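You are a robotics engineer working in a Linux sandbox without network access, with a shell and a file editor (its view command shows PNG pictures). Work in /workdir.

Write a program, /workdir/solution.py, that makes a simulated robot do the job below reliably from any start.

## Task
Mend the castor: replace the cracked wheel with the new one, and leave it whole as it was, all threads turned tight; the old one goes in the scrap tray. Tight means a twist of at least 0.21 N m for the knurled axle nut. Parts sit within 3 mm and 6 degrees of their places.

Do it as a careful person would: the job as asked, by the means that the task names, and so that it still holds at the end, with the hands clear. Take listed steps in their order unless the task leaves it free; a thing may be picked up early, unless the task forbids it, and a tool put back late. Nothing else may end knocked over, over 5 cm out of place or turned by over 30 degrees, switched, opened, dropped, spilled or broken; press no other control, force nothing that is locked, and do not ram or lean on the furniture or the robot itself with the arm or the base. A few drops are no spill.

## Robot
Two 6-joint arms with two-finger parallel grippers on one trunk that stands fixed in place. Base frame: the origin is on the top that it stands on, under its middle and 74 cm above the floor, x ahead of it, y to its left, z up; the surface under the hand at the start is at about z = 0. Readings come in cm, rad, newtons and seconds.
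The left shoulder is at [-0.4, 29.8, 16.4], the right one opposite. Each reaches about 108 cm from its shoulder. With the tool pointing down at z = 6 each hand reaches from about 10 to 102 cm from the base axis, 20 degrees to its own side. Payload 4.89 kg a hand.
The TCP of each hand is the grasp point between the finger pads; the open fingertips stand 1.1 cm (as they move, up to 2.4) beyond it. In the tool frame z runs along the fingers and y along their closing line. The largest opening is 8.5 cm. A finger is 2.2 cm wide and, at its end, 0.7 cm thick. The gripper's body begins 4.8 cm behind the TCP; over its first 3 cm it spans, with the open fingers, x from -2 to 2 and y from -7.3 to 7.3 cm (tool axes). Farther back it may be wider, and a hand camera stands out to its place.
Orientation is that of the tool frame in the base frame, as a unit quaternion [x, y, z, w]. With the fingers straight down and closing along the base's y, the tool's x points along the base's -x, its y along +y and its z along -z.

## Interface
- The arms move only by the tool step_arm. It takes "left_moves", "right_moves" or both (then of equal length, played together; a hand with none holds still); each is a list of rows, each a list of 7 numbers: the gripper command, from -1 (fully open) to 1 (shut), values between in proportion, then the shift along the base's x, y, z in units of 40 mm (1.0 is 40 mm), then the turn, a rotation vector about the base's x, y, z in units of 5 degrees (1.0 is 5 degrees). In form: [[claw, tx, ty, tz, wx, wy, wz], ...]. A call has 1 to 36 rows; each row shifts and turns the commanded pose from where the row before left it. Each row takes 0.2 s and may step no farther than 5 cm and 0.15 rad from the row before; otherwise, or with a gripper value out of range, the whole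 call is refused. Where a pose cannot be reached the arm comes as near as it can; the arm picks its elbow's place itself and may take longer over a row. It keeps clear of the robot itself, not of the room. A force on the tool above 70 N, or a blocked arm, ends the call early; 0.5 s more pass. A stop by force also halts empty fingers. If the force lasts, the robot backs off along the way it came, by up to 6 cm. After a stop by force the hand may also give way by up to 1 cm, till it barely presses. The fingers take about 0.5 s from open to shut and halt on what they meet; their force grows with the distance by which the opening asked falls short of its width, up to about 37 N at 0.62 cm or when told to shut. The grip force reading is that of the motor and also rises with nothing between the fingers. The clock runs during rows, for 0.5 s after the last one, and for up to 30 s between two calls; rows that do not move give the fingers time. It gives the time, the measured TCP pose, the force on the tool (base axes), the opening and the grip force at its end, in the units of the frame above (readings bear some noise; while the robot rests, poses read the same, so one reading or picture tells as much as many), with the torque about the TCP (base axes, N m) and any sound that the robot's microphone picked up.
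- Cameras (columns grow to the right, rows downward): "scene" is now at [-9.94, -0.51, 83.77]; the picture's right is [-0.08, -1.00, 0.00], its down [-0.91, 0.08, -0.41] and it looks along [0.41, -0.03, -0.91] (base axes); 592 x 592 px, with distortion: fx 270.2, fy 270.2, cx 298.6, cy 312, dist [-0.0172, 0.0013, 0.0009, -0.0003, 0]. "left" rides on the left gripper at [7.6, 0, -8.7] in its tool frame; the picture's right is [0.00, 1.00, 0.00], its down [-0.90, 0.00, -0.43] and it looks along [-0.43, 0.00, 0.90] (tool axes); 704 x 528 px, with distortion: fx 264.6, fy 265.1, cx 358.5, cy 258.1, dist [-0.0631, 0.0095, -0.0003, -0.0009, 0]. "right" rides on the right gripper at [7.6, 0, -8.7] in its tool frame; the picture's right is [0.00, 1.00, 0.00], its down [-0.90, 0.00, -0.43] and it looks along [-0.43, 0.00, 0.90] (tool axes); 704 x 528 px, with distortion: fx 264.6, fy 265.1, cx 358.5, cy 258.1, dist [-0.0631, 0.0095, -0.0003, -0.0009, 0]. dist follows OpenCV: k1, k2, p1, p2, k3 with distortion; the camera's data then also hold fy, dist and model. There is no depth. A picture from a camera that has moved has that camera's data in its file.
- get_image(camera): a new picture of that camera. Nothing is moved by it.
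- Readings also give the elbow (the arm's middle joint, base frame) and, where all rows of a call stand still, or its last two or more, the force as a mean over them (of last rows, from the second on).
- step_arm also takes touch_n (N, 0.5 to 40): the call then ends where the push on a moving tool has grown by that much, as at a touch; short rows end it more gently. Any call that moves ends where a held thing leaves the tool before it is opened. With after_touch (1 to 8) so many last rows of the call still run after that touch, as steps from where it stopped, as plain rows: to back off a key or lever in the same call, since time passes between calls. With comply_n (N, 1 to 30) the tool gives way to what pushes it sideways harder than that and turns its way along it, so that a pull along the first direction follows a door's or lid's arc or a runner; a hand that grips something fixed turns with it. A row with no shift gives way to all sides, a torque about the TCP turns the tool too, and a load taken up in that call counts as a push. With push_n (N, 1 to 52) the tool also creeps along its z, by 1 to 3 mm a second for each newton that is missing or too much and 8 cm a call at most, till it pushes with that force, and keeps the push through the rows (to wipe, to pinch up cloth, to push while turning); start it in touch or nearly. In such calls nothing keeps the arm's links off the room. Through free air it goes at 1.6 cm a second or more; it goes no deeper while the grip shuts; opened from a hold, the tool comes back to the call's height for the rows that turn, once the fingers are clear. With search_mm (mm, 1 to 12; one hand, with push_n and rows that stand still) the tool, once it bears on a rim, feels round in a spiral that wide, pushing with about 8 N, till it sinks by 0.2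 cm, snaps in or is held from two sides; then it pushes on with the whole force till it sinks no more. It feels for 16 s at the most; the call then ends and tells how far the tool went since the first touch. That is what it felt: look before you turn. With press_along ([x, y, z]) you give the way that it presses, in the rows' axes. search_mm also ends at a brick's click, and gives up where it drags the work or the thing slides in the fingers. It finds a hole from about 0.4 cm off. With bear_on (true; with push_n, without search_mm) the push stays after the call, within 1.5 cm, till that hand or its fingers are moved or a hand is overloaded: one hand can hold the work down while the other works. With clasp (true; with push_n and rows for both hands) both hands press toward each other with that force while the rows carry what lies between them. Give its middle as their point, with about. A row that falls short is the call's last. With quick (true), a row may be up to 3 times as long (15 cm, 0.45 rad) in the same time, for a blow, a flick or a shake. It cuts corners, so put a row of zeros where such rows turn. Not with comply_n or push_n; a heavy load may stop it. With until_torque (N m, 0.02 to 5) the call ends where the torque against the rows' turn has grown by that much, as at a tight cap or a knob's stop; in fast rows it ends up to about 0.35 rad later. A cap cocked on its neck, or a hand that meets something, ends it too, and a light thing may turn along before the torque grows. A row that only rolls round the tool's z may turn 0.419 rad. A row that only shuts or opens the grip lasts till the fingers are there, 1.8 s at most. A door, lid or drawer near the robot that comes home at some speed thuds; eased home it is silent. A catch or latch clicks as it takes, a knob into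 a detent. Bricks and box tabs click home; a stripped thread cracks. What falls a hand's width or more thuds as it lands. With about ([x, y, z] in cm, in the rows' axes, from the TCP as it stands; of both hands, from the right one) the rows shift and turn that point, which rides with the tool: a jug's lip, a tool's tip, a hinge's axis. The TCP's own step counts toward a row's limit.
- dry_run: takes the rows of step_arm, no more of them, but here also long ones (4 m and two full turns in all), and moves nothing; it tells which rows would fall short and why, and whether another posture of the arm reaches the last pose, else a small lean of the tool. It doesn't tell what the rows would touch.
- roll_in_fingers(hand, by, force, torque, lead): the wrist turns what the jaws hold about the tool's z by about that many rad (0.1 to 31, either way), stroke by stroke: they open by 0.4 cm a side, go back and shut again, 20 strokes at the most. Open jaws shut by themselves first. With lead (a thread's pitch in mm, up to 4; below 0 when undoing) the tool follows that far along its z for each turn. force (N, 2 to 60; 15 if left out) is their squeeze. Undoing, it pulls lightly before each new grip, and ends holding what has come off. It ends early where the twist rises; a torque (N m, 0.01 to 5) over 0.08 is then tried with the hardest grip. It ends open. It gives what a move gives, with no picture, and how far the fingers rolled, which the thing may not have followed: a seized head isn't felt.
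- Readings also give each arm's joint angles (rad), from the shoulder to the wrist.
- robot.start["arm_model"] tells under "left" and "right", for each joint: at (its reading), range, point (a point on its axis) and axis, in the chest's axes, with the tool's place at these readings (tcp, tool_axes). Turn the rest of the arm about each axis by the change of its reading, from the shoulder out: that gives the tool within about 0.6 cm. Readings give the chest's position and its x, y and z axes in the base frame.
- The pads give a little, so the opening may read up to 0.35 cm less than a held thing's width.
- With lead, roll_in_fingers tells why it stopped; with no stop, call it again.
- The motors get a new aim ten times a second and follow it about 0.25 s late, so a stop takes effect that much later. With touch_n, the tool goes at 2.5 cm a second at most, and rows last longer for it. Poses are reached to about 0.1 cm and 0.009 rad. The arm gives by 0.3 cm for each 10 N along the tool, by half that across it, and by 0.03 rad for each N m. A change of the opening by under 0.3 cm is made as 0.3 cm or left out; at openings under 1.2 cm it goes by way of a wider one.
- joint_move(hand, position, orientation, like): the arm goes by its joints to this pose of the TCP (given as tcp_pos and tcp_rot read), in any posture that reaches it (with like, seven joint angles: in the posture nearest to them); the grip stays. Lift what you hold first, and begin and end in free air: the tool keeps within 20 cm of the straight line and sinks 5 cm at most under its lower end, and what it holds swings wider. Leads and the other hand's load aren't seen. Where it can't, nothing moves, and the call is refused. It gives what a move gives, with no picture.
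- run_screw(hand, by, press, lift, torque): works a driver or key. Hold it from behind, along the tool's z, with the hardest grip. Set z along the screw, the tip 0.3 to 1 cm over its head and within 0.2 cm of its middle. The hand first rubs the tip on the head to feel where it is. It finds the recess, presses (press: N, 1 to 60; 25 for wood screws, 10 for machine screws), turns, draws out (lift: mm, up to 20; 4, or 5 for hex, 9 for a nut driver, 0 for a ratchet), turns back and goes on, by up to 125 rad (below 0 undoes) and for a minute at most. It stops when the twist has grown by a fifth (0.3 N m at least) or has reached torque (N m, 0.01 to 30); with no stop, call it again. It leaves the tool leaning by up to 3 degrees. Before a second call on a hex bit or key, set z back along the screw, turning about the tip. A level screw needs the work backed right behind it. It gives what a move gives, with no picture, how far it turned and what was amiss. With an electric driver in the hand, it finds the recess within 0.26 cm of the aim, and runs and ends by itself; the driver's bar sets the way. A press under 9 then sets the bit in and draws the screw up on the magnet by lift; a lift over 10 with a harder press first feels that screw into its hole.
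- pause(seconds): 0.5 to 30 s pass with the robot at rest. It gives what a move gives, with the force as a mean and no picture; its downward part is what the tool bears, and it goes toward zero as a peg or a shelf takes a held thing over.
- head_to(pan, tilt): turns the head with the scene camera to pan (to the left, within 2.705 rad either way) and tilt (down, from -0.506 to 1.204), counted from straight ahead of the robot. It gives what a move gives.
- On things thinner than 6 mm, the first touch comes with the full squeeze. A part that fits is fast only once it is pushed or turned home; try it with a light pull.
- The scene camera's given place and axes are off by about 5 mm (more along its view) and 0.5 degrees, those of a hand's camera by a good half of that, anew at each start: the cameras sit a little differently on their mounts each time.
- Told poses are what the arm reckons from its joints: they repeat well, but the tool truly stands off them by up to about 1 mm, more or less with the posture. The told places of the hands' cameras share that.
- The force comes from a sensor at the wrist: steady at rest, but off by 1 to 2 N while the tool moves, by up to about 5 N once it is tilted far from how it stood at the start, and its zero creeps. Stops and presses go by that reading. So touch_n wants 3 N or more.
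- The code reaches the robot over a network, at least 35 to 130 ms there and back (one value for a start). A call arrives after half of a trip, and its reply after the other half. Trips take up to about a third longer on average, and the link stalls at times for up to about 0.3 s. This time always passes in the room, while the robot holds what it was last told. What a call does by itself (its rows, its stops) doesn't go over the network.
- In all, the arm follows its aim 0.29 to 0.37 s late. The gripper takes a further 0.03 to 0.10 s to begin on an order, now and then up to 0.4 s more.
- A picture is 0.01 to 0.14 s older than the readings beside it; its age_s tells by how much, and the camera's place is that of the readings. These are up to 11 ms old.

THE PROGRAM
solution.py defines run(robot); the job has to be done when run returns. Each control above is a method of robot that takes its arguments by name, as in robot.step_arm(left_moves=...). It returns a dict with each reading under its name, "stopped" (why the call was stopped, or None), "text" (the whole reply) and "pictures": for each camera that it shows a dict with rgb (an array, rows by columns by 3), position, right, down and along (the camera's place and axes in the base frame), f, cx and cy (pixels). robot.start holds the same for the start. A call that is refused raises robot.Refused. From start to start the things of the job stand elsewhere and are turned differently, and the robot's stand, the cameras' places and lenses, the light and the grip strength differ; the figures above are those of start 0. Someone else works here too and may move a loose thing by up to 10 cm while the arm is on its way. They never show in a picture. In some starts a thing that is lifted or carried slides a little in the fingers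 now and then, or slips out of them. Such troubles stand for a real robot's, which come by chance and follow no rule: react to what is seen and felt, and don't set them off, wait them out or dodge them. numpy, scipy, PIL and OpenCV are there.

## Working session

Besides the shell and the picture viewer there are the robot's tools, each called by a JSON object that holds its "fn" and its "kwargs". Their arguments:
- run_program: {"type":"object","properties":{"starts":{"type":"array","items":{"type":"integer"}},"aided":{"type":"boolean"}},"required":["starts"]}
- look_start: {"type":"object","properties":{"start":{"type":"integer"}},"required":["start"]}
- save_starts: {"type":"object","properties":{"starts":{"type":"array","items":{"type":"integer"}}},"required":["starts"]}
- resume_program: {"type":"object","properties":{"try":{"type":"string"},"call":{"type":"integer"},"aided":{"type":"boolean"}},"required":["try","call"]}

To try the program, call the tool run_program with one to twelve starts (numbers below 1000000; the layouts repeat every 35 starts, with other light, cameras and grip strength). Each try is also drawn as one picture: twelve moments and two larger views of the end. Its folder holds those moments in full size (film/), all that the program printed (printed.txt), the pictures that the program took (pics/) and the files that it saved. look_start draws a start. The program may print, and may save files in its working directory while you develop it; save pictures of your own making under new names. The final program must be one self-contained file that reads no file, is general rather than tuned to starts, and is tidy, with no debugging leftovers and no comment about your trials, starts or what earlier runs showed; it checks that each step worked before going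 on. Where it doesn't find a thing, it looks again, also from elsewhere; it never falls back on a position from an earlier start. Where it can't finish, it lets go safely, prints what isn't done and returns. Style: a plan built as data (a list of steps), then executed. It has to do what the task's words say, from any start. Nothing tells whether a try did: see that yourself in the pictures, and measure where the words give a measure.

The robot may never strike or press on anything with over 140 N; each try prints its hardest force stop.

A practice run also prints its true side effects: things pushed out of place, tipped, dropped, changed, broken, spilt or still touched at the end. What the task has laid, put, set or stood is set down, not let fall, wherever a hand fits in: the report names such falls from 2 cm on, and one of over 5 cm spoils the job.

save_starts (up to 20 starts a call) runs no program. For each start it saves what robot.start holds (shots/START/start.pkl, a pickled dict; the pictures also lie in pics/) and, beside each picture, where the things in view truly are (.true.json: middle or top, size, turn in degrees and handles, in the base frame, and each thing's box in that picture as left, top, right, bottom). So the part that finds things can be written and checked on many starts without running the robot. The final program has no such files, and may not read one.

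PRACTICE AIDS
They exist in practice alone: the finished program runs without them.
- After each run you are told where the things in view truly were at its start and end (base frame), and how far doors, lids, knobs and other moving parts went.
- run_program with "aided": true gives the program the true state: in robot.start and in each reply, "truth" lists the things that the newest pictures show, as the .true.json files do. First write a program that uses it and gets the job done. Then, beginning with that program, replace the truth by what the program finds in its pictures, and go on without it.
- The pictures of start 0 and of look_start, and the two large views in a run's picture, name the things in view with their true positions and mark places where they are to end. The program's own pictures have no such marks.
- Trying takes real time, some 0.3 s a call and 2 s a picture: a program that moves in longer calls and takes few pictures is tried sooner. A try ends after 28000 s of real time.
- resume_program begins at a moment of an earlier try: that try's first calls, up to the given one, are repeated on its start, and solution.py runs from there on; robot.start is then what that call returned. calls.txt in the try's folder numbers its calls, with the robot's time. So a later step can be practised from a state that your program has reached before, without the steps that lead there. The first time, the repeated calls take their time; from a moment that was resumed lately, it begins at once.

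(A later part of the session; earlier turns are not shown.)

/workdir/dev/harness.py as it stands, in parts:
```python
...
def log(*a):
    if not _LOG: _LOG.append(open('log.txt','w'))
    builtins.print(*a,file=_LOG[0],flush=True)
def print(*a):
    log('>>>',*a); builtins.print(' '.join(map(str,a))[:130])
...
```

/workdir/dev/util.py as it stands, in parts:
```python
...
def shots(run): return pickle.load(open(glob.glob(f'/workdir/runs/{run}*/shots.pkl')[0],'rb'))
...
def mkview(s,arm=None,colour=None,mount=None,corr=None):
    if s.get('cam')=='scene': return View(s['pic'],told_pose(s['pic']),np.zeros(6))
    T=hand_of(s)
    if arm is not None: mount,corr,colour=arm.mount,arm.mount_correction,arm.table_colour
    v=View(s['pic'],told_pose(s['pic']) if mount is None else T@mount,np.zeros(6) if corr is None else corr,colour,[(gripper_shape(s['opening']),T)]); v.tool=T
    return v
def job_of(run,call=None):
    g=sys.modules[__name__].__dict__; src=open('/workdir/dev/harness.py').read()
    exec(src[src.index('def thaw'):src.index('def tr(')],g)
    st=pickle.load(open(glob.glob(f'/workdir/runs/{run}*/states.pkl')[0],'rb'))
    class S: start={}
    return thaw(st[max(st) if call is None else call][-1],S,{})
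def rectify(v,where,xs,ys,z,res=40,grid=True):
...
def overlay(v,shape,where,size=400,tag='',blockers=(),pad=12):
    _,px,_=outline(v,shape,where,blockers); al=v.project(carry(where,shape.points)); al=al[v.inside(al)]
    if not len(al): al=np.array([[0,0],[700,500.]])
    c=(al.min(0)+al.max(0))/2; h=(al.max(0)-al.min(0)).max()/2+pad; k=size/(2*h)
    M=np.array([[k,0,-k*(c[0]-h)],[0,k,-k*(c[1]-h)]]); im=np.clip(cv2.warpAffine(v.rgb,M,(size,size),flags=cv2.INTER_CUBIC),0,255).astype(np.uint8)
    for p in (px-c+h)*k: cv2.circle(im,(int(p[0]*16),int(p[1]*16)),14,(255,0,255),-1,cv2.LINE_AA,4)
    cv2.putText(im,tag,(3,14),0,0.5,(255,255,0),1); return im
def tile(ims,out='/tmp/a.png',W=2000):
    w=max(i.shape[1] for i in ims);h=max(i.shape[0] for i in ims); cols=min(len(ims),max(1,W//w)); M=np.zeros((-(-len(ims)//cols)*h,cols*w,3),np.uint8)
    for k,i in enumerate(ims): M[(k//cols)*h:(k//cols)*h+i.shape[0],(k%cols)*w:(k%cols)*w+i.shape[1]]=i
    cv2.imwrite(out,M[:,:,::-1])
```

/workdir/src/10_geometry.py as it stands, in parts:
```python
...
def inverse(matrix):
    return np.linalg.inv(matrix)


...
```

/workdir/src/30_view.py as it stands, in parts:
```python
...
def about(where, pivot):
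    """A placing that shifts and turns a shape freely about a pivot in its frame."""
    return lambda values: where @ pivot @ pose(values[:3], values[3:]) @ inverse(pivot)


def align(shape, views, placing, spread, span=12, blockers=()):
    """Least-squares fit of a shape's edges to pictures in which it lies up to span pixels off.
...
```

```bash
cd /workdir; python3 - <<'E'
for s in (3,7):
    L=open(f'/workdir/runs/016_start{s}/log.txt').read().split('\n')
    print([l for l in L if 'STEP 3' in l or ('align' in l and 0)]); i=[k for k,l in enumerate(L) if 'STEP 4' in l][0]; print(L[i-1])
    for i in [k for k,l in enumerate(L) if '>>>' in l and 'brake' in l][:3]:
        print('\n'.join(l[:150] for l in L[i-9:i] if 'search' not in l and 'colours' not in l and 'image' not in l and 'align' not in l)); print()
E
cd dev; cat > d4.py <<'E'
from util import *
job=job_of('016_start3'); S=shots('016_start3')
print([(i,s['tag']) for i,s in enumerate(S) if 'brake' in s['tag'] or 'new' in s['tag']])
p=job.parts['brake block']; ims=[]
idx=[i for i,s in enumerate(S) if 'fit the new' in s['tag']][-1]
v=mkview(S[idx],arm=job.arm); ims.append(rectify(v,job.castor,(-3,10),(-4,4),7.2,res=60))
for i in [i for i,s in enumerate(S) if 'fit the brake' in s['tag']][1:5]:
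    v=mkview(S[i],arm=job.arm); w=p.where if S[i]['opening']>5 else v.tool@job.in_hand if job.held else v.tool@inverse(p.grip)
    w,q=align(p.shape,[v],about(w,p.pinch),(0.3,0.3,0.1,0.02,0.02,0.03),18); ims.append(overlay(v,p.shape,w,size=600,tag=f'{i} {q:.2f}'))
tile(ims,W=2400)
E
python3 d4.py
```

```text
['STATE STEP 3 measure the castor after call 10']
     align [ 28.238 -15.535   0.   ] yaw 0.788 tilt 0.002 agree 0.66 change [ 0.011 -0.13   0.   ] [ 0.002 -0.001 -0.002]
  #300 t440 r4  [25.75, -18.21, 18.01] y0.797 t0.003 F [2.6, -0.4, -1.2] Tz 0.02 o 4.19  
     in hand [ 0.28  -0.026 -0.357] [ 0.002 -0.005 -0.005]
     TRUTH brake block [29.0, -14.9, 16.3] yaw -45.0 tilt 0 [15.3, 17.3]
  #303 t443 r1  [25.61, -18.27, 15.96] y0.790 t0.004 F [2.4, -0.7, -2.2] Tz 0.01 o 4.19  
  #304 t444 r1  [25.54, -18.26, 15.64] y0.790 t0.006 F [1.7, -1.1, -1.5] Tz 0.02 o 4.19  
  #305 t444 r1  [25.54, -18.27, 15.29] y0.799 t0.003 F [1.2, 0.2, -1.5] Tz 0.03 o 4.19  
  #306 t448 r36 {'touch_n': 6} [25.64, -18.18, 12.59] y0.799 t0.007 F [2.6, 0.6, -1.6] Tz 0.01 o 4.19 the force on the tool changed by as much 

  #309 t453 r1  [25.45, -18.36, 17.99] y0.790 t0.008 F [1.2, -0.8, -1.8] Tz 0.0 o 4.19  
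     in hand [ 0.333 -0.02  -0.407] [ 0.002 -0.01  -0.003]
     TRUTH brake block [28.8, -15.1, 16.2] yaw -45.0 tilt 1 [15.1, 17.3]
  #312 t455 r1  [25.42, -18.46, 15.93] y0.790 t0.010 F [0.9, 0.1, -1.5] Tz 0.02 o 4.19  
  #313 t456 r1  [25.43, -18.23, 15.62] y0.790 t0.007 F [1.5, -0.5, -2.0] Tz 0.03 o 4.19  
  #314 t457 r1  [25.54, -18.36, 15.33] y0.790 t0.004 F [1.9, -1.1, -1.5] Tz 0.02 o 4.19  
  #315 t460 r36 {'touch_n': 6} [25.58, -18.29, 13.64] y0.790 t0.004 F [2.6, 0.3, -0.5] Tz 0.02 o 4.19 the force on the tool changed by as much 

  #318 t464 r1  [25.48, -18.39, 17.86] y0.790 t0.002 F [1.6, -1.0, -1.7] Tz 0.0 o 4.19  
     in hand [ 0.353 -0.017 -0.43 ] [ 0.005 -0.011 -0.003]
     TRUTH brake block [28.8, -15.1, 16.1] yaw -45.0 tilt 0 [15.1, 17.2]
  #321 t467 r1  [25.41, -18.39, 15.84] y0.790 t0.004 F [1.2, -0.4, -1.0] Tz 0.02 o 4.19  
  #322 t468 r1  [25.52, -18.37, 15.52] y0.790 t0.004 F [1.0, -0.6, -1.1] Tz 0.02 o 4.19  
  #323 t468 r1  [25.56, -18.29, 15.25] y0.790 t0.004 F [0.9, -1.1, -1.6] Tz 0.01 o 4.19  
  #324 t471 r36 {'touch_n': 6} [25.55, -18.26, 13.61] y0.790 t0.010 F [2.5, 1.0, -0.9] Tz 0.01 o 4.19 the force on the tool changed by as much 

['STATE STEP 3 measure the castor after call 10']
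     align [26.884 14.151  0.   ] yaw -0.782 tilt 0.002 agree 0.68 change [-0.168  0.087  0.   ] [-0.002 -0.     0.002]
  #309 t458 l4  [24.31, 16.73, 18.04] y-0.778 t0.004 F [-0.3, 0.7, -0.4] Tz 0.01 o 4.22  
     in hand [ 0.237 -0.001 -0.376] [-0.001 -0.011 -0.   ]
     TRUTH brake block [27.6, 13.5, 16.3] yaw -135.0 tilt 0 [15.3, 17.3]
  #312 t460 l1  [24.27, 16.81, 15.94] y-0.778 t0.004 F [-0.6, 0.5, -0.3] Tz 0.0 o 4.22  
  #313 t461 l1  [24.26, 16.87, 15.64] y-0.786 t0.007 F [-1.0, 0.0, -0.7] Tz 0.0 o 4.22  
  #314 t462 l1  [24.15, 16.84, 15.38] y-0.780 t0.004 F [-0.8, -0.2, -0.4] Tz 0.02 o 4.22  
  #315 t467 l36 {'touch_n': 6} [24.32, 16.74, 11.44] y-0.780 t0.004 F [-0.2, 0.0, 0.6] Tz -0.03 o 4.22 the force on the tool changed by as much 

  #318 t473 l1  [24.15, 16.91, 18.01] y-0.786 t0.004 F [-0.8, 0.2, -1.3] Tz 0.0 o 4.22  
     in hand [ 0.256 -0.004 -0.401] [-0.004 -0.01  -0.002]
     TRUTH brake block [27.4, 13.7, 16.3] yaw -135.0 tilt 0 [15.3, 17.3]
  #321 t475 l1  [24.07, 16.98, 15.95] y-0.786 t0.002 F [-0.5, 0.1, -0.1] Tz 0.0 o 4.22  
  #322 t476 l1  [24.21, 16.9, 15.63] y-0.780 t0.004 F [-0.4, 0.1, -0.4] Tz -0.02 o 4.22  
  #323 t476 l1  [24.14, 16.76, 15.3] y-0.780 t0.004 F [-0.6, 0.6, -0.9] Tz -0.02 o 4.22  
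  #324 t480 l36 {'touch_n': 6} [24.28, 16.7, 13.44] y-0.780 t0.004 F [0.2, -0.1, -0.6] Tz -0.02 o 4.22 the force on the tool changed by as much 

  #327 t484 l1  [24.13, 16.9, 17.91] y-0.780 t0.004 F [-0.4, 0.0, -0.6] Tz -0.03 o 4.22  
     in hand [ 0.261 -0.008 -0.413] [-0.    -0.008  0.001]
     TRUTH brake block [27.4, 13.7, 16.2] yaw -135.0 tilt 0 [15.2, 17.2]
  #330 t486 l1  [24.07, 17.0, 15.86] y-0.789 t0.004 F [-0.8, 0.4, -0.1] Tz -0.02 o 4.22  
  #331 t487 l1  [24.24, 16.84, 15.53] y-0.780 t0.004 F [-0.6, 0.8, -0.3] Tz -0.01 o 4.22  
  #332 t488 l1  [24.14, 16.83, 15.26] y-0.780 t0.004 F [-0.2, 0.4, -0.3] Tz 0.0 o 4.22  
  #333 t491 l36 {'touch_n': 6} [24.22, 16.83, 13.57] y-0.781 t0.017 F [0.3, -1.4, 0.5] Tz 0.0 o 4.22 the force on the tool changed by as much 

[(3, '9 find the new wheel and the scrap tray'), (4, '10 find the new wheel and the scrap tray'), (29, '214 take off the brake block'), (30, '218 take off the brake block'), (31, '220 take off the brake block'), (32, '227 take off the brake block'), (37, '256 fit the new wheel'), (38, '259 fit the new wheel'), (39, '269 fit the new wheel'), (40, '272 fit the new wheel'), (41, '281 fit the new wheel'), (42, '286 fit the brake block'), (43, '289 fit the brake block'), (44, '299 fit the brake block'), (45, '302 fit the brake block'), (46, '311 fit the brake block'), (47, '320 fit the brake block'), (48, '329 fit the brake block'), (49, '338 fit the brake block'), (50, '347 fit the brake block'), (51, '356 fit the brake block'), (52, '365 fit the brake block')]
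```

View /tmp/a.png

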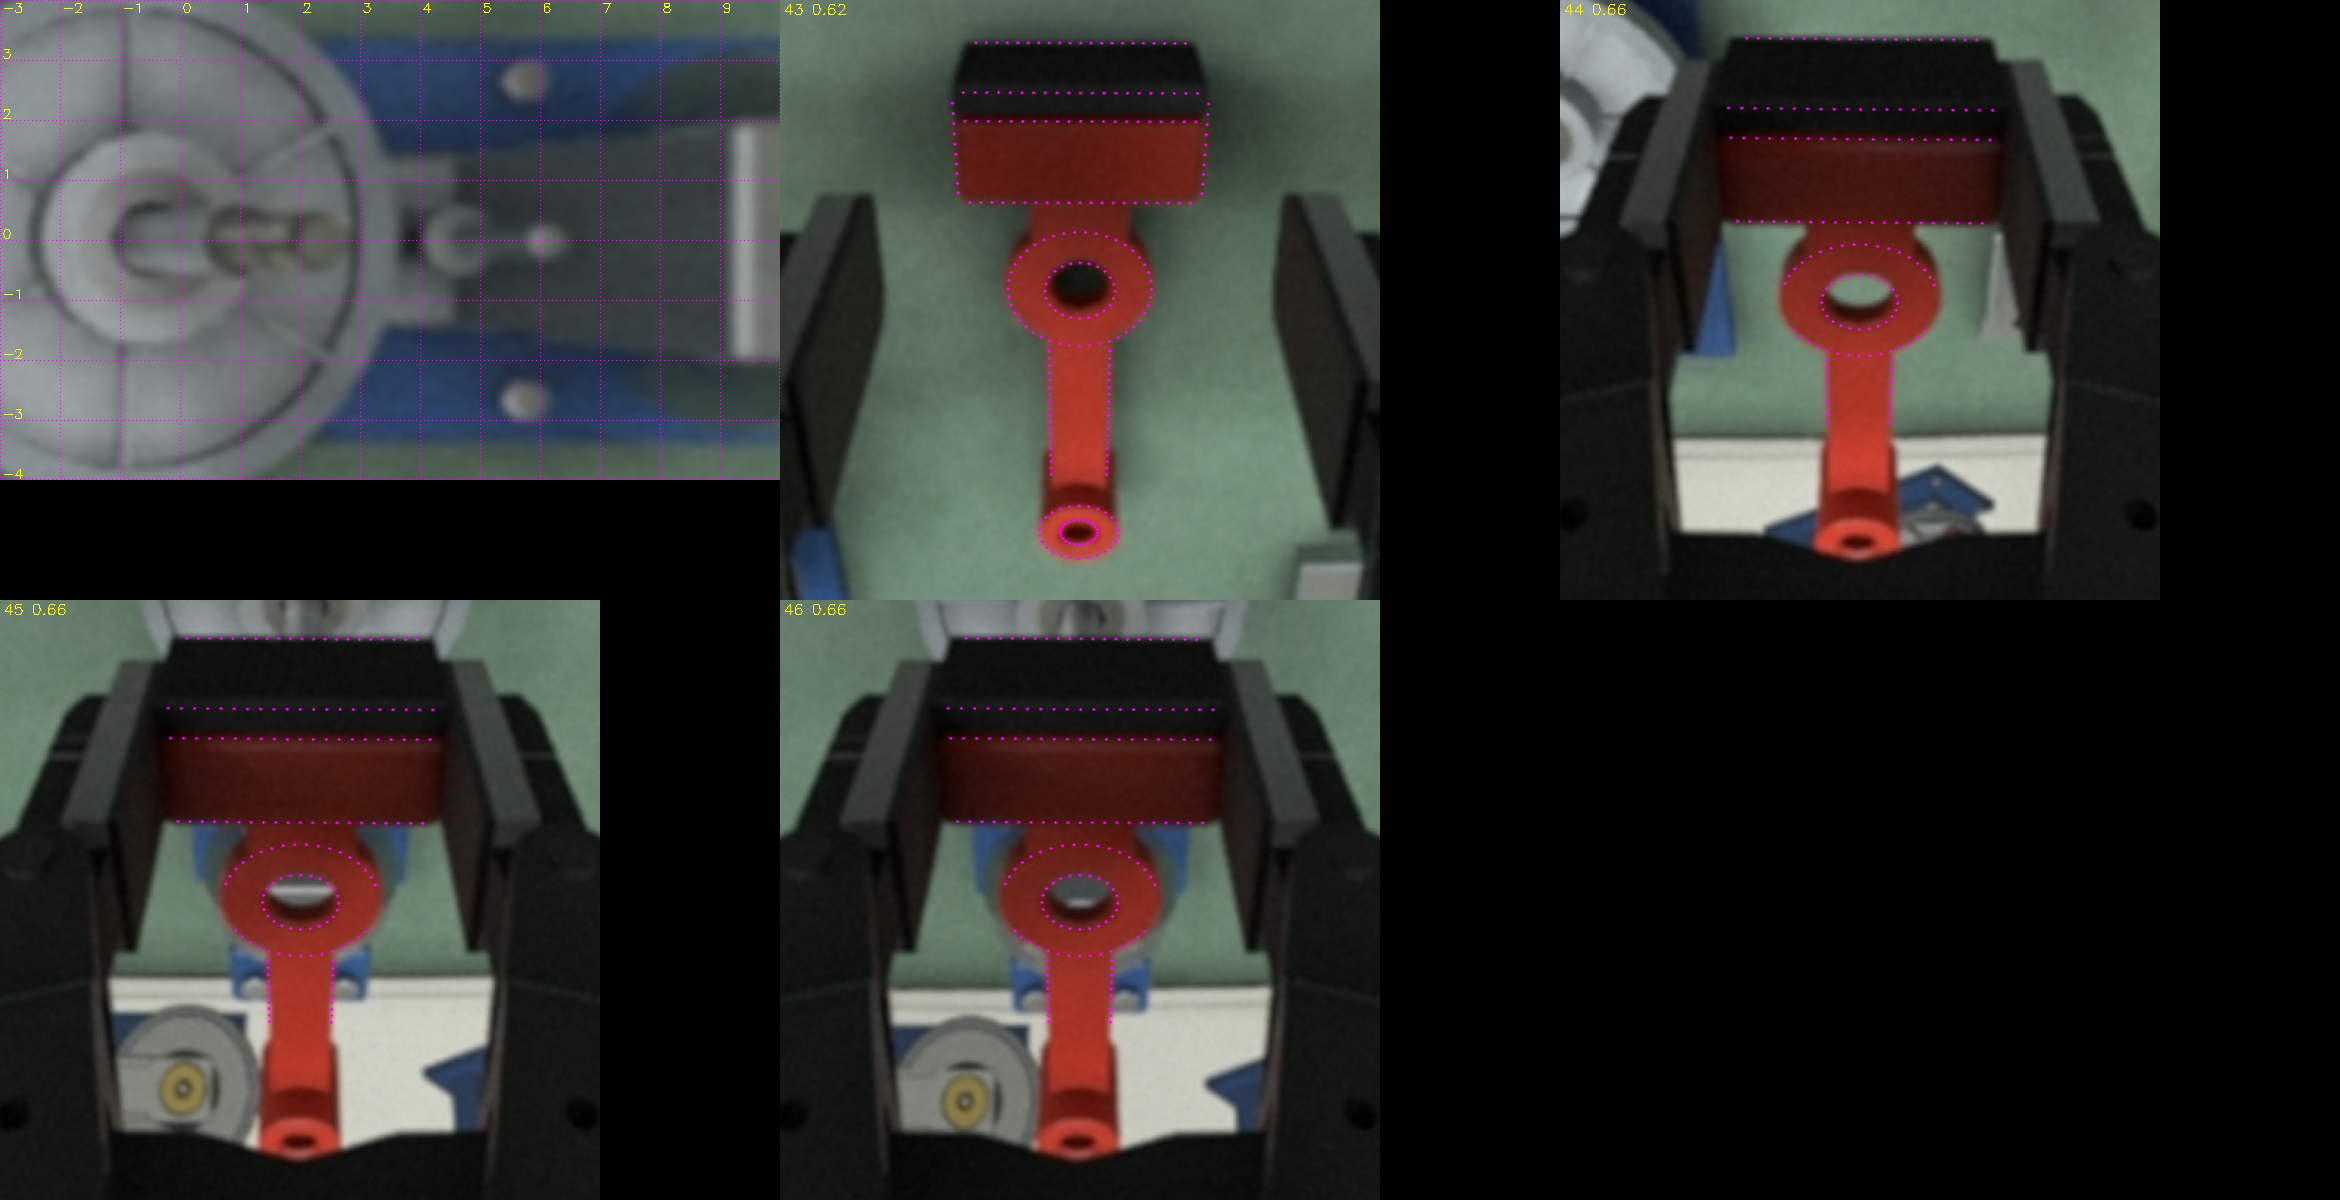

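```bash
cd /workdir && ls -la . src dev && cat build.sh && wc -l src/*.py && cat src/10_geometry.py src/20_shapes.py src/25_parts.py
```

```text
.:
total 116
drwxr-xr-x  9 agent agent  4096 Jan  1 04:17 .
drwxr-xr-x 22 root  root   4096 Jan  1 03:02 ..
drwxr-xr-x  2 agent agent  4096 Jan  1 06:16 __pycache__
-rwxr-xr-x  1 agent agent   183 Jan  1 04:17 build.sh
drwxr-xr-x  2 agent agent  4096 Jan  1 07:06 dev
drwxr-xr-x  2 agent agent  4096 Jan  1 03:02 pics
drwxr-xr-x 23 agent agent  4096 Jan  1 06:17 runs
drwxr-xr-x 36 agent agent  4096 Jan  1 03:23 shots
-rw-r--r--  1 agent agent 71425 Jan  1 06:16 solution.py
drwxr-xr-x  2 agent agent  4096 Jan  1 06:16 src
drwxr-xr-x  3 agent agent  4096 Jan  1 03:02 start0
-rw-r--r--  1 agent agent   694 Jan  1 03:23 summ.py

dev:
total 112
drwxr-xr-x 2 agent agent 4096 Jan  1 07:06 .
drwxr-xr-x 9 agent agent 4096 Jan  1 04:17 ..
-rw-r--r-- 1 agent agent 2842 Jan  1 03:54 base.py
-rw-r--r-- 1 agent agent 1190 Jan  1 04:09 col1.py
-rw-r--r-- 1 agent agent  578 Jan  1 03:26 crop.py
-rw-r--r-- 1 agent agent  726 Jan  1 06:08 d1.py
-rw-r--r-- 1 agent agent  421 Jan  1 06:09 d2.py
-rw-r--r-- 1 agent agent 1278 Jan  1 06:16 d3.py
-rw-r--r-- 1 agent agent  703 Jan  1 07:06 d4.py
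-rw-r--r-- 1 agent agent  934 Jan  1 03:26 e1.py
-rw-r--r-- 1 agent agent 1374 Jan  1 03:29 e2.py
-rw-r--r-- 1 agent agent 2188 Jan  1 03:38 e3.py
-rw-r--r-- 1 agent agent  546 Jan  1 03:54 e4.py
-rw-r--r-- 1 agent agent 1083 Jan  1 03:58 e5.py
-rw-r--r-- 1 agent agent 6116 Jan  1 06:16 harness.py
-rw-r--r-- 1 agent agent 1032 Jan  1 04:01 m1.py
-rw-r--r-- 1 agent agent 1509 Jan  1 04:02 m2.py
-rw-r--r-- 1 agent agent  989 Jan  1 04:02 m3.py
-rw-r--r-- 1 agent agent 1553 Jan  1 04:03 m4.py
-rw-r--r-- 1 agent agent  864 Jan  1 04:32 main1.py
-rw-r--r-- 1 agent agent    1 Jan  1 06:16 none.py
-rw-r--r-- 1 agent agent  757 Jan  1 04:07 ortho.py
-rw-r--r-- 1 agent agent 1711 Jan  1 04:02 refine.py
-rw-r--r-- 1 agent agent  716 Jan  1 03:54 sheet.py
-rw-r--r-- 1 agent agent 1030 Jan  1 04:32 t_scene.py
-rw-r--r-- 1 agent agent 2936 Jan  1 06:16 util.py
-rw-r--r-- 1 agent agent  981 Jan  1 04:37 x1.py

src:
total 84
drwxr-xr-x 2 agent agent  4096 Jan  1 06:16 .
drwxr-xr-x 9 agent agent  4096 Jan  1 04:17 ..
-rw-r--r-- 1 agent agent  7720 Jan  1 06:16 10_geometry.py
-rw-r--r-- 1 agent agent  3735 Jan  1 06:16 20_shapes.py
-rw-r--r-- 1 agent agent  2266 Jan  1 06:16 25_parts.py
-rw-r--r-- 1 agent agent 11487 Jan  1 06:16 30_view.py
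-rw-r--r-- 1 agent agent  2904 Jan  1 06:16 35_fallen.py
-rw-r--r-- 1 agent agent  1636 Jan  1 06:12 40_table.py
-rw-r--r-- 1 agent agent  5609 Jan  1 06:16 50_arm.py
-rw-r--r-- 1 agent agent 28229 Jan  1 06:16 60_job.py
-rw-r--r-- 1 agent agent  1722 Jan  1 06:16 70_plan.py
#!/bin/bash
cd /workdir
if [ $# = 0 ]; then cat src/*.py > solution.py; else cat src/*.py dev/harness.py "$@" > solution.py; fi
python3 -m py_compile solution.py && wc -l solution.py
  212 src/10_geometry.py
   79 src/20_shapes.py
   54 src/25_parts.py
  207 src/30_view.py
   52 src/35_fallen.py
   37 src/40_table.py
  126 src/50_arm.py
  588 src/60_job.py
   51 src/70_plan.py
 1406 total
import functools
import itertools
from dataclasses import dataclass
from typing import Callable

import cv2
import numpy as np
from scipy import ndimage, optimize, spatial
from scipy.spatial.transform import Rotation

UP = np.array([0.0, 0.0, 1.0])


class Trouble(Exception):
    """A step did not work."""


# ---------------------------------------------------------------- poses (4 x 4 matrices, cm)

def pose(place=(0, 0, 0), turn=(0, 0, 0)):
    matrix = np.eye(4)
    matrix[:3, :3] = Rotation.from_rotvec(turn).as_matrix()
    matrix[:3, 3] = place
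    return matrix


def level(x, y, z, yaw=0.0):
    return pose((x, y, z), (0, 0, yaw))


def leaning(angle):
    """A turn about the fingers' closing line; above zero it lifts the hand's camera."""
    return pose(turn=(0, angle, 0))


def at_height(matrix, z):
    return level(0, 0, z - matrix[2, 3]) @ matrix


def raised(matrix, by):
    return level(0, 0, by) @ matrix


def carry(matrix, points):
    return np.asarray(points, float) @ matrix[:3, :3].T + matrix[:3, 3]


def inverse(matrix):
    return np.linalg.inv(matrix)


def yaw_of(matrix):
    return np.arctan2(matrix[1, 0], matrix[0, 0])


def tilt_of(matrix):
    return np.arccos(np.clip(matrix[2, 2], -1, 1))


def turn_of(matrix):
    return Rotation.from_matrix(matrix[:3, :3]).as_rotvec()


def wrap(angle):
    return (angle + np.pi) % (2 * np.pi) - np.pi


def turns(count):
    return np.arange(count) * 2 * np.pi / count


def distance(a, b):
    """Distance between two poses in the table's plane."""
    return float(np.hypot(*(a - b)[:2, 3]))


# ---------------------------------------------------------------- shapes

class Shape:
    """Edges that show in pictures, solids that hide them, and points of known colour."""

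    SPACING = 0.2

    def __init__(self):
        self.points, self.tangents = np.zeros((0, 3)), np.zeros((0, 3))
        self.solids = []
        self.patches = []

    def _edge(self, points, tangents):
        self.points = np.vstack([self.points, points])
        self.tangents = np.vstack([self.tangents, np.broadcast_to(tangents, points.shape)])
        return self

    def circle(self, radius, z, x=0.0, y=0.0):
        count = int(np.clip(2 * np.pi * radius / self.SPACING, 24, 90))
        angle = np.arange(count) * 2 * np.pi / count
        cos, sin, zero = np.cos(angle), np.sin(angle), np.zeros(count)
        return self._edge(np.c_[x + radius * cos, y + radius * sin, z + zero], np.c_[-sin, cos, zero])

    def line(self, a, b):
        a, b = np.array(a, float), np.array(b, float)
        length = np.linalg.norm(b - a)
        count = int(np.clip(length / self.SPACING, 4, 40))
        return self._edge(a + np.outer((np.arange(count) + 1) / (count + 1), b - a), (b - a) / length)

    def rectangle(self, xs, ys, z):
        corners = [(xs[0], ys[0], z), (xs[1], ys[0], z), (xs[1], ys[1], z), (xs[0], ys[1], z)]
        for a, b in zip(corners, corners[1:] + corners[:1]):
            self.line(a, b)
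        return self

    def cylinder(self, radius, zs, x=0.0, rims=()):
        self.solids.append((np.array([x - radius, -radius, zs[0]]), np.array([x + radius, radius, zs[1]]), True))
        for z in rims:
            self.circle(radius, z, x)
        return self

    def box(self, xs, ys, zs, rims=()):
        low, high = np.sort([xs, ys, zs], axis=1).T
        self.solids.append((low, high, False))
        for z in rims:
            self.rectangle(xs, ys, z)
        return self

    def patch(self, colour, points):
        self.patches.append((colour, np.array(points, float)))
        return self

    def band(self, colour, radius, z, count=12):
        angle = np.arange(count) * 2 * np.pi / count
        return self.patch(colour, np.c_[radius * np.cos(angle), radius * np.sin(angle), np.full(count, z)])

    def area(self, colour, xs, ys, z):
        return self.patch(colour, [(x, y, z) for x in xs for y in ys])

    def add(self, other, z):
        """Takes in another shape, raised by z."""
        self._edge(other.points + z * UP, other.tangents)
        self.solids += [(low + z * UP, high + z * UP, is_round) for low, high, is_round in other.solids]
        return self

    def surface(self):
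        """Points all over the solids, at most 1 cm apart."""
        found = []
        for low, high, is_round in self.solids:
            axes = [np.linspace(-1, 1, int(size) + 3) for size in high - low]
            unit = np.stack(np.meshgrid(*axes), -1).reshape(-1, 3)
            unit = unit[np.abs(unit).max(axis=1) == 1]
            if is_round:
                unit[:, :2] /= np.maximum(np.hypot(*unit[:, :2].T), 1)[:, None]
            found.append((low + high) / 2 + unit * (high - low) / 2)
        return np.vstack(found)

    def gap(self, points):
        """Least distance of points from the solids, but for those solids that they all stay above."""
        least = np.inf
        for low, high, is_round in self.solids:
            if high[2] + 0.05 > points[:, 2].min():
                off, half = np.abs(points - (low + high) / 2), (high - low) / 2
                if is_round:
                    off[:, 0], off[:, 1] = np.hypot(off[:, 0], off[:, 1]), 0
                least = min(least, np.linalg.norm(np.maximum(off - half, 0), axis=1).min())
        return least

    def hides(self, points, eye):
        """Which points lie behind a solid as seen from the eye, all in the shape's frame."""
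        ray = eye - points
        ray = np.where(np.abs(ray) < 1e-9, 1e-9, ray)
        hidden = np.zeros(len(points), bool)
        for low, high, is_round in self.solids:
            ends = np.stack([(low + 0.01 - points) / ray, (high - 0.01 - points) / ray])
            enter, leave = ends.min(0).max(1), ends.max(0).min(1)
            if is_round:
                off = points[:, :2] - (low[:2] + high[:2]) / 2
                square = (ray[:, :2] ** 2).sum(1)
                middle = -(off * ray[:, :2]).sum(1) / square
                half = middle ** 2 - ((off ** 2).sum(1) - ((high[0] - low[0]) / 2 - 0.01) ** 2) / square
                half = np.where(half > 0, np.sqrt(np.abs(half)), -1.0)
                enter, leave = np.maximum(enter, middle - half), np.minimum(leave, middle + half)
            hidden |= np.maximum(enter, 0) < np.minimum(leave, 1)
        return hidden


def fingertip(opening):
    """How far the fingertips stand beyond the TCP at this opening."""
    return float(np.interp(opening, [0, 2.0, 3.5, 4.5, 5.5, 6.5, 7.5, 8.5],
                           [2.36, 2.39, 2.29, 2.14, 1.96, 1.73, 1.44, 1.07]))


def gripper_shape(opening):
    """The gripper in the hand's frame: the tool's, turned so that z is up."""
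    tip, half = -fingertip(opening), opening / 2
    shape = Shape().box((-3.9, 3.9), (-4.2, 4.2), (7.4, 14)).box((-2.1, 2.1), (-4.5, 4.5), (4.7, 9))
    for side in (-1, 1):
        shape.box((-1.25, 1.25), (side * (half - 0.12), side * (half + 0.95)), (tip - 0.15, tip + 4.0))
        shape.box((-1.3, 1.3), (side * half, side * (half + 1.8)), (tip + 1.2, tip + 4.2))
        shape.box((-2.1, 2.1), (side * (half - 0.2), side * (half + 3.4)), (tip + 3.6, 9))
        shape.box((-2.1, 2.1), (side * 0.6, side * 7.4), (tip + 5.6, 9))
    return shape


@functools.cache
def hand_points(opening):
    """Points all over the gripper, its camera and the wrist."""
    points = gripper_shape(opening).box((-11, 0), (-3.2, 3.2), (6.2, 14)).cylinder(6.5, (14, 30)).surface()
    return np.maximum(points, (-np.inf, -np.inf, -fingertip(opening)))


def mast_shape():
    """The foot and the pole of the robot's head."""
    shape = Shape().cylinder(5.0, (0, 10)).box((-15, 8.5), (-3.2, 3.2), (9, 13))
    return shape.box((-4, 2.5), (-2.5, 2.5), (13, 50))


# ---------------------------------------------------------------- the castor and its parts
# A part's origin is at its foot, in the middle of its axle hole; x points to the castor's swivel.

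def nut_shape():
    shape = Shape().cylinder(1.48, (0, 1.6), rims=(0, 1.6)).circle(0.45, 1.6).circle(0.45, 0)
    return shape.band("brass", 1.0, 1.6).band("table", 2.5, 0)


def washer_shape():
    shape = Shape().cylinder(1.32, (0, 0.5), rims=(0, 0.5)).circle(0.5, 0.5).circle(0.5, 0)
    return shape.band("steel", 0.9, 0.5).band("table", 2.0, 0)


def plate_shape():
    shape = Shape().box((-1.8, 9.45), (-1.8, 1.8), (0, 0.7), rims=(0, 0.7))
    for side in (-1, 1):
        shape.box((2.3, 7.4), (side * 1.47, side * 1.77), (0.7, 1.58), rims=(1.58,))
    shape.circle(0.5, 0.7).circle(0.43, 0.7, x=8.4)
    shape.area("steel", (-1.2, 1.2, 3, 5, 7, 9), (-1.0, 1.0), 0.7)
    return shape.area("table", (-1, 1.5, 4, 6.5, 9), (-2.9, 2.9), 0).area("table", (-2.6, 10.3), (-1, 1), 0)


def guard_shape():
    shape = Shape().cylinder(2.38, (0, 1.05), rims=(0, 1.05)).circle(0.6, 1.05)
    return shape.band("black", 1.6, 1.05).band("table", 3.3, 0)


def wheel_shape(colour):
    shape = Shape().cylinder(5.0, (0.85, 1.95), rims=(0.85, 1.95)).circle(4.33, 1.95)
    shape.cylinder(1.88, (0, 2.8), rims=(2.8,)).circle(1.25, 2.8).circle(0.67, 2.8)
    return shape.band(colour, 2.8, 1.9, 10).band(colour, 4.4, 1.9, 14).band("table", 6.6, 0, 16)


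def brake_shape():
    shape = Shape().box((-4.58, -2.45), (-2.1, 2.1), (0, 2.0), rims=(0, 2.0))
    shape.line((-4.05, -2.1, 2.0), (-4.05, 2.1, 2.0))
    shape.box((-2.6, -0.9), (-0.85, 0.85), (0.8, 1.35)).box((1.1, 5.4), (-0.6, 0.6), (0.8, 1.35))
    for side in (-1, 1):
        shape.line((1.3, side * 0.6, 1.35), (5.2, side * 0.6, 1.35))
    shape.cylinder(1.37, (0.8, 1.35), rims=(1.35,)).circle(0.67, 1.35)
    shape.cylinder(0.85, (0, 2.05), x=6.0, rims=(2.05,)).circle(0.4, 2.05, x=6.0)
    shape.area("red", (-3.3,), (-1.5, -0.5, 0.5, 1.5), 2.05).area("red", (-1.6, 1.6, 2.6, 3.6, 4.6), (0,), 1.3)
    return shape.area("table", (2.5, 4.0, 6.0), (-1.9, 1.9), 0)


def frame_shape():
    """What stays on the table: base plate, post, swivel, clamp block and axle."""
    shape = Shape().box((-4.0, 16.4), (-4.5, 4.5), (0, 0.7), rims=(0, 0.7))
    shape.box((7.4, 9.4), (-1.7, 1.7), (0.7, 9.35), rims=(9.35,))
    shape.box((12.0, 15.0), (-2.3, 2.3), (0.7, 8.0))
    shape.box((9.4, 11.3), (-3.3, 3.3), (2.6, 9.3)).box((-1.8, 9.4), (-1.8, 1.8), (0.7, 2.5))
    shape.box((14.6, 16.4), (-0.9, 0.9), (5.0, 6.9))
    shape.cylinder(2.4, (2.5, 3.5)).cylinder(0.55, (2.5, 11.6)).cylinder(0.55, (2.5, 7.2), x=6.0)
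    shape.area("blue", (5.5, 8, 12.5, 15.5), (-3.8, 3.8), 0.7).area("blue", (13, 14.2), (-1.5, 1.5), 8.0)
    return shape.area("table", (-2, 3, 8, 13), (-7.5, 7.5), 0).area("table", (-7.5,), (-3, 3), 0)


def castor_shape(parts):
    """The whole castor, with these parts on their seats."""
    shape = frame_shape()
    for part in parts:
        shape.add(part.shape, part.seat)
    shape.band("brass", 0.9, 12.2).band("grey", 4.0, 8.2)
    return shape.area("steel", (3, 5, 7, 9), (-0.8, 0.8), 10.1)


def tray_shape():
    shape = Shape().box((-8, 8), (-8, 8), (0, 0.4))
    for side in (-1, 1):
        shape.box((side * 7.6, side * 8), (-8, 8), (0, 4)).box((-8, 8), (side * 7.6, side * 8), (0, 4))
        shape.line((side * 7.95, -7, 4), (side * 7.95, 7, 4)).line((-7, side * 7.95, 4), (7, side * 7.95, 4))
        shape.area("table", (side * 11,), (-5, 0, 5), 0).area("table", (-5, 0, 5), (side * 11,), 0)
        shape.area("yellow", (side * 6.6,), (-6.6, 0, 6.6), 3).area("yellow", (0,), (side * 6.6,), 3)
    return shape


MAST, FRAME = mast_shape(), frame_shape()


@dataclass(eq=False)
class Part:
    name: str
    shape: Shape
    seat: float = 0.0        # height of its foot on the axle
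    width: float = 0.0       # between the fingers
    bite: float = 0.0        # height of the fingertips above its foot
    grip_x: float = 0.0      # where it is gripped, from its axle hole
    is_round: bool = True
    two_sided: bool = True   # either face may be up
    place: str = "axle"      # axle, hand, table, tray, astray (seen elsewhere) or lost
    where: np.ndarray = None

    @property
    def grip(self):
        """The hand's pose in the part's frame."""
        return level(self.grip_x, 0, self.bite + fingertip(self.width))

    @property
    def height(self):
        return max(high[2] for _, high, _ in self.shape.solids)

    @property
    def pinch(self):
        """The point midway between those that the fingers press on."""
        return level(self.grip_x, 0, (self.bite + self.height) / 2)

    def attitudes(self):
        """The ways in which it may lie on something after a fall, as poses over its middle."""
        if self.is_round:
            tilts = [(0.0, 0.0), *itertools.product([0.4], turns(6)), *itertools.product([np.pi / 2], turns(16))]
        else:
            tilts = itertools.product((0.0, 0.3, -0.3), turns(36))
        surface = self.shape.surface()
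        for tilt, yaw in tilts:
            turned = level(0, 0, 0, yaw) @ leaning(tilt)
            points = carry(turned, surface)
            yield level(*-(points.min(0) + points.max(0))[:2] / 2, -points[:, 2].min()) @ turned


def make_parts():
    parts = [
        Part("cracked wheel", wheel_shape("brown"), 2.9, 3.78, 2.12),
        Part("brake block", brake_shape(), 4.92, 4.2, 0.5, grip_x=-3.55, is_round=False, two_sided=False),
        Part("outer wheel", wheel_shape("grey"), 6.23, 3.78, 2.12),
        Part("thread guard", guard_shape(), 8.3, 4.76, 0.2, two_sided=False),
        Part("fork plate", plate_shape(), 9.4, 3.6, 0.2, grip_x=4.2, is_round=False, two_sided=False),
        Part("washer", washer_shape(), 10.1, 2.65, 0.08),
        Part("nut", nut_shape(), 10.6, 2.96, 0.3),
        Part("new wheel", wheel_shape("grey"), 2.9, 3.78, 2.12, place="table"),
    ]
    return {part.name: part for part in parts}
```

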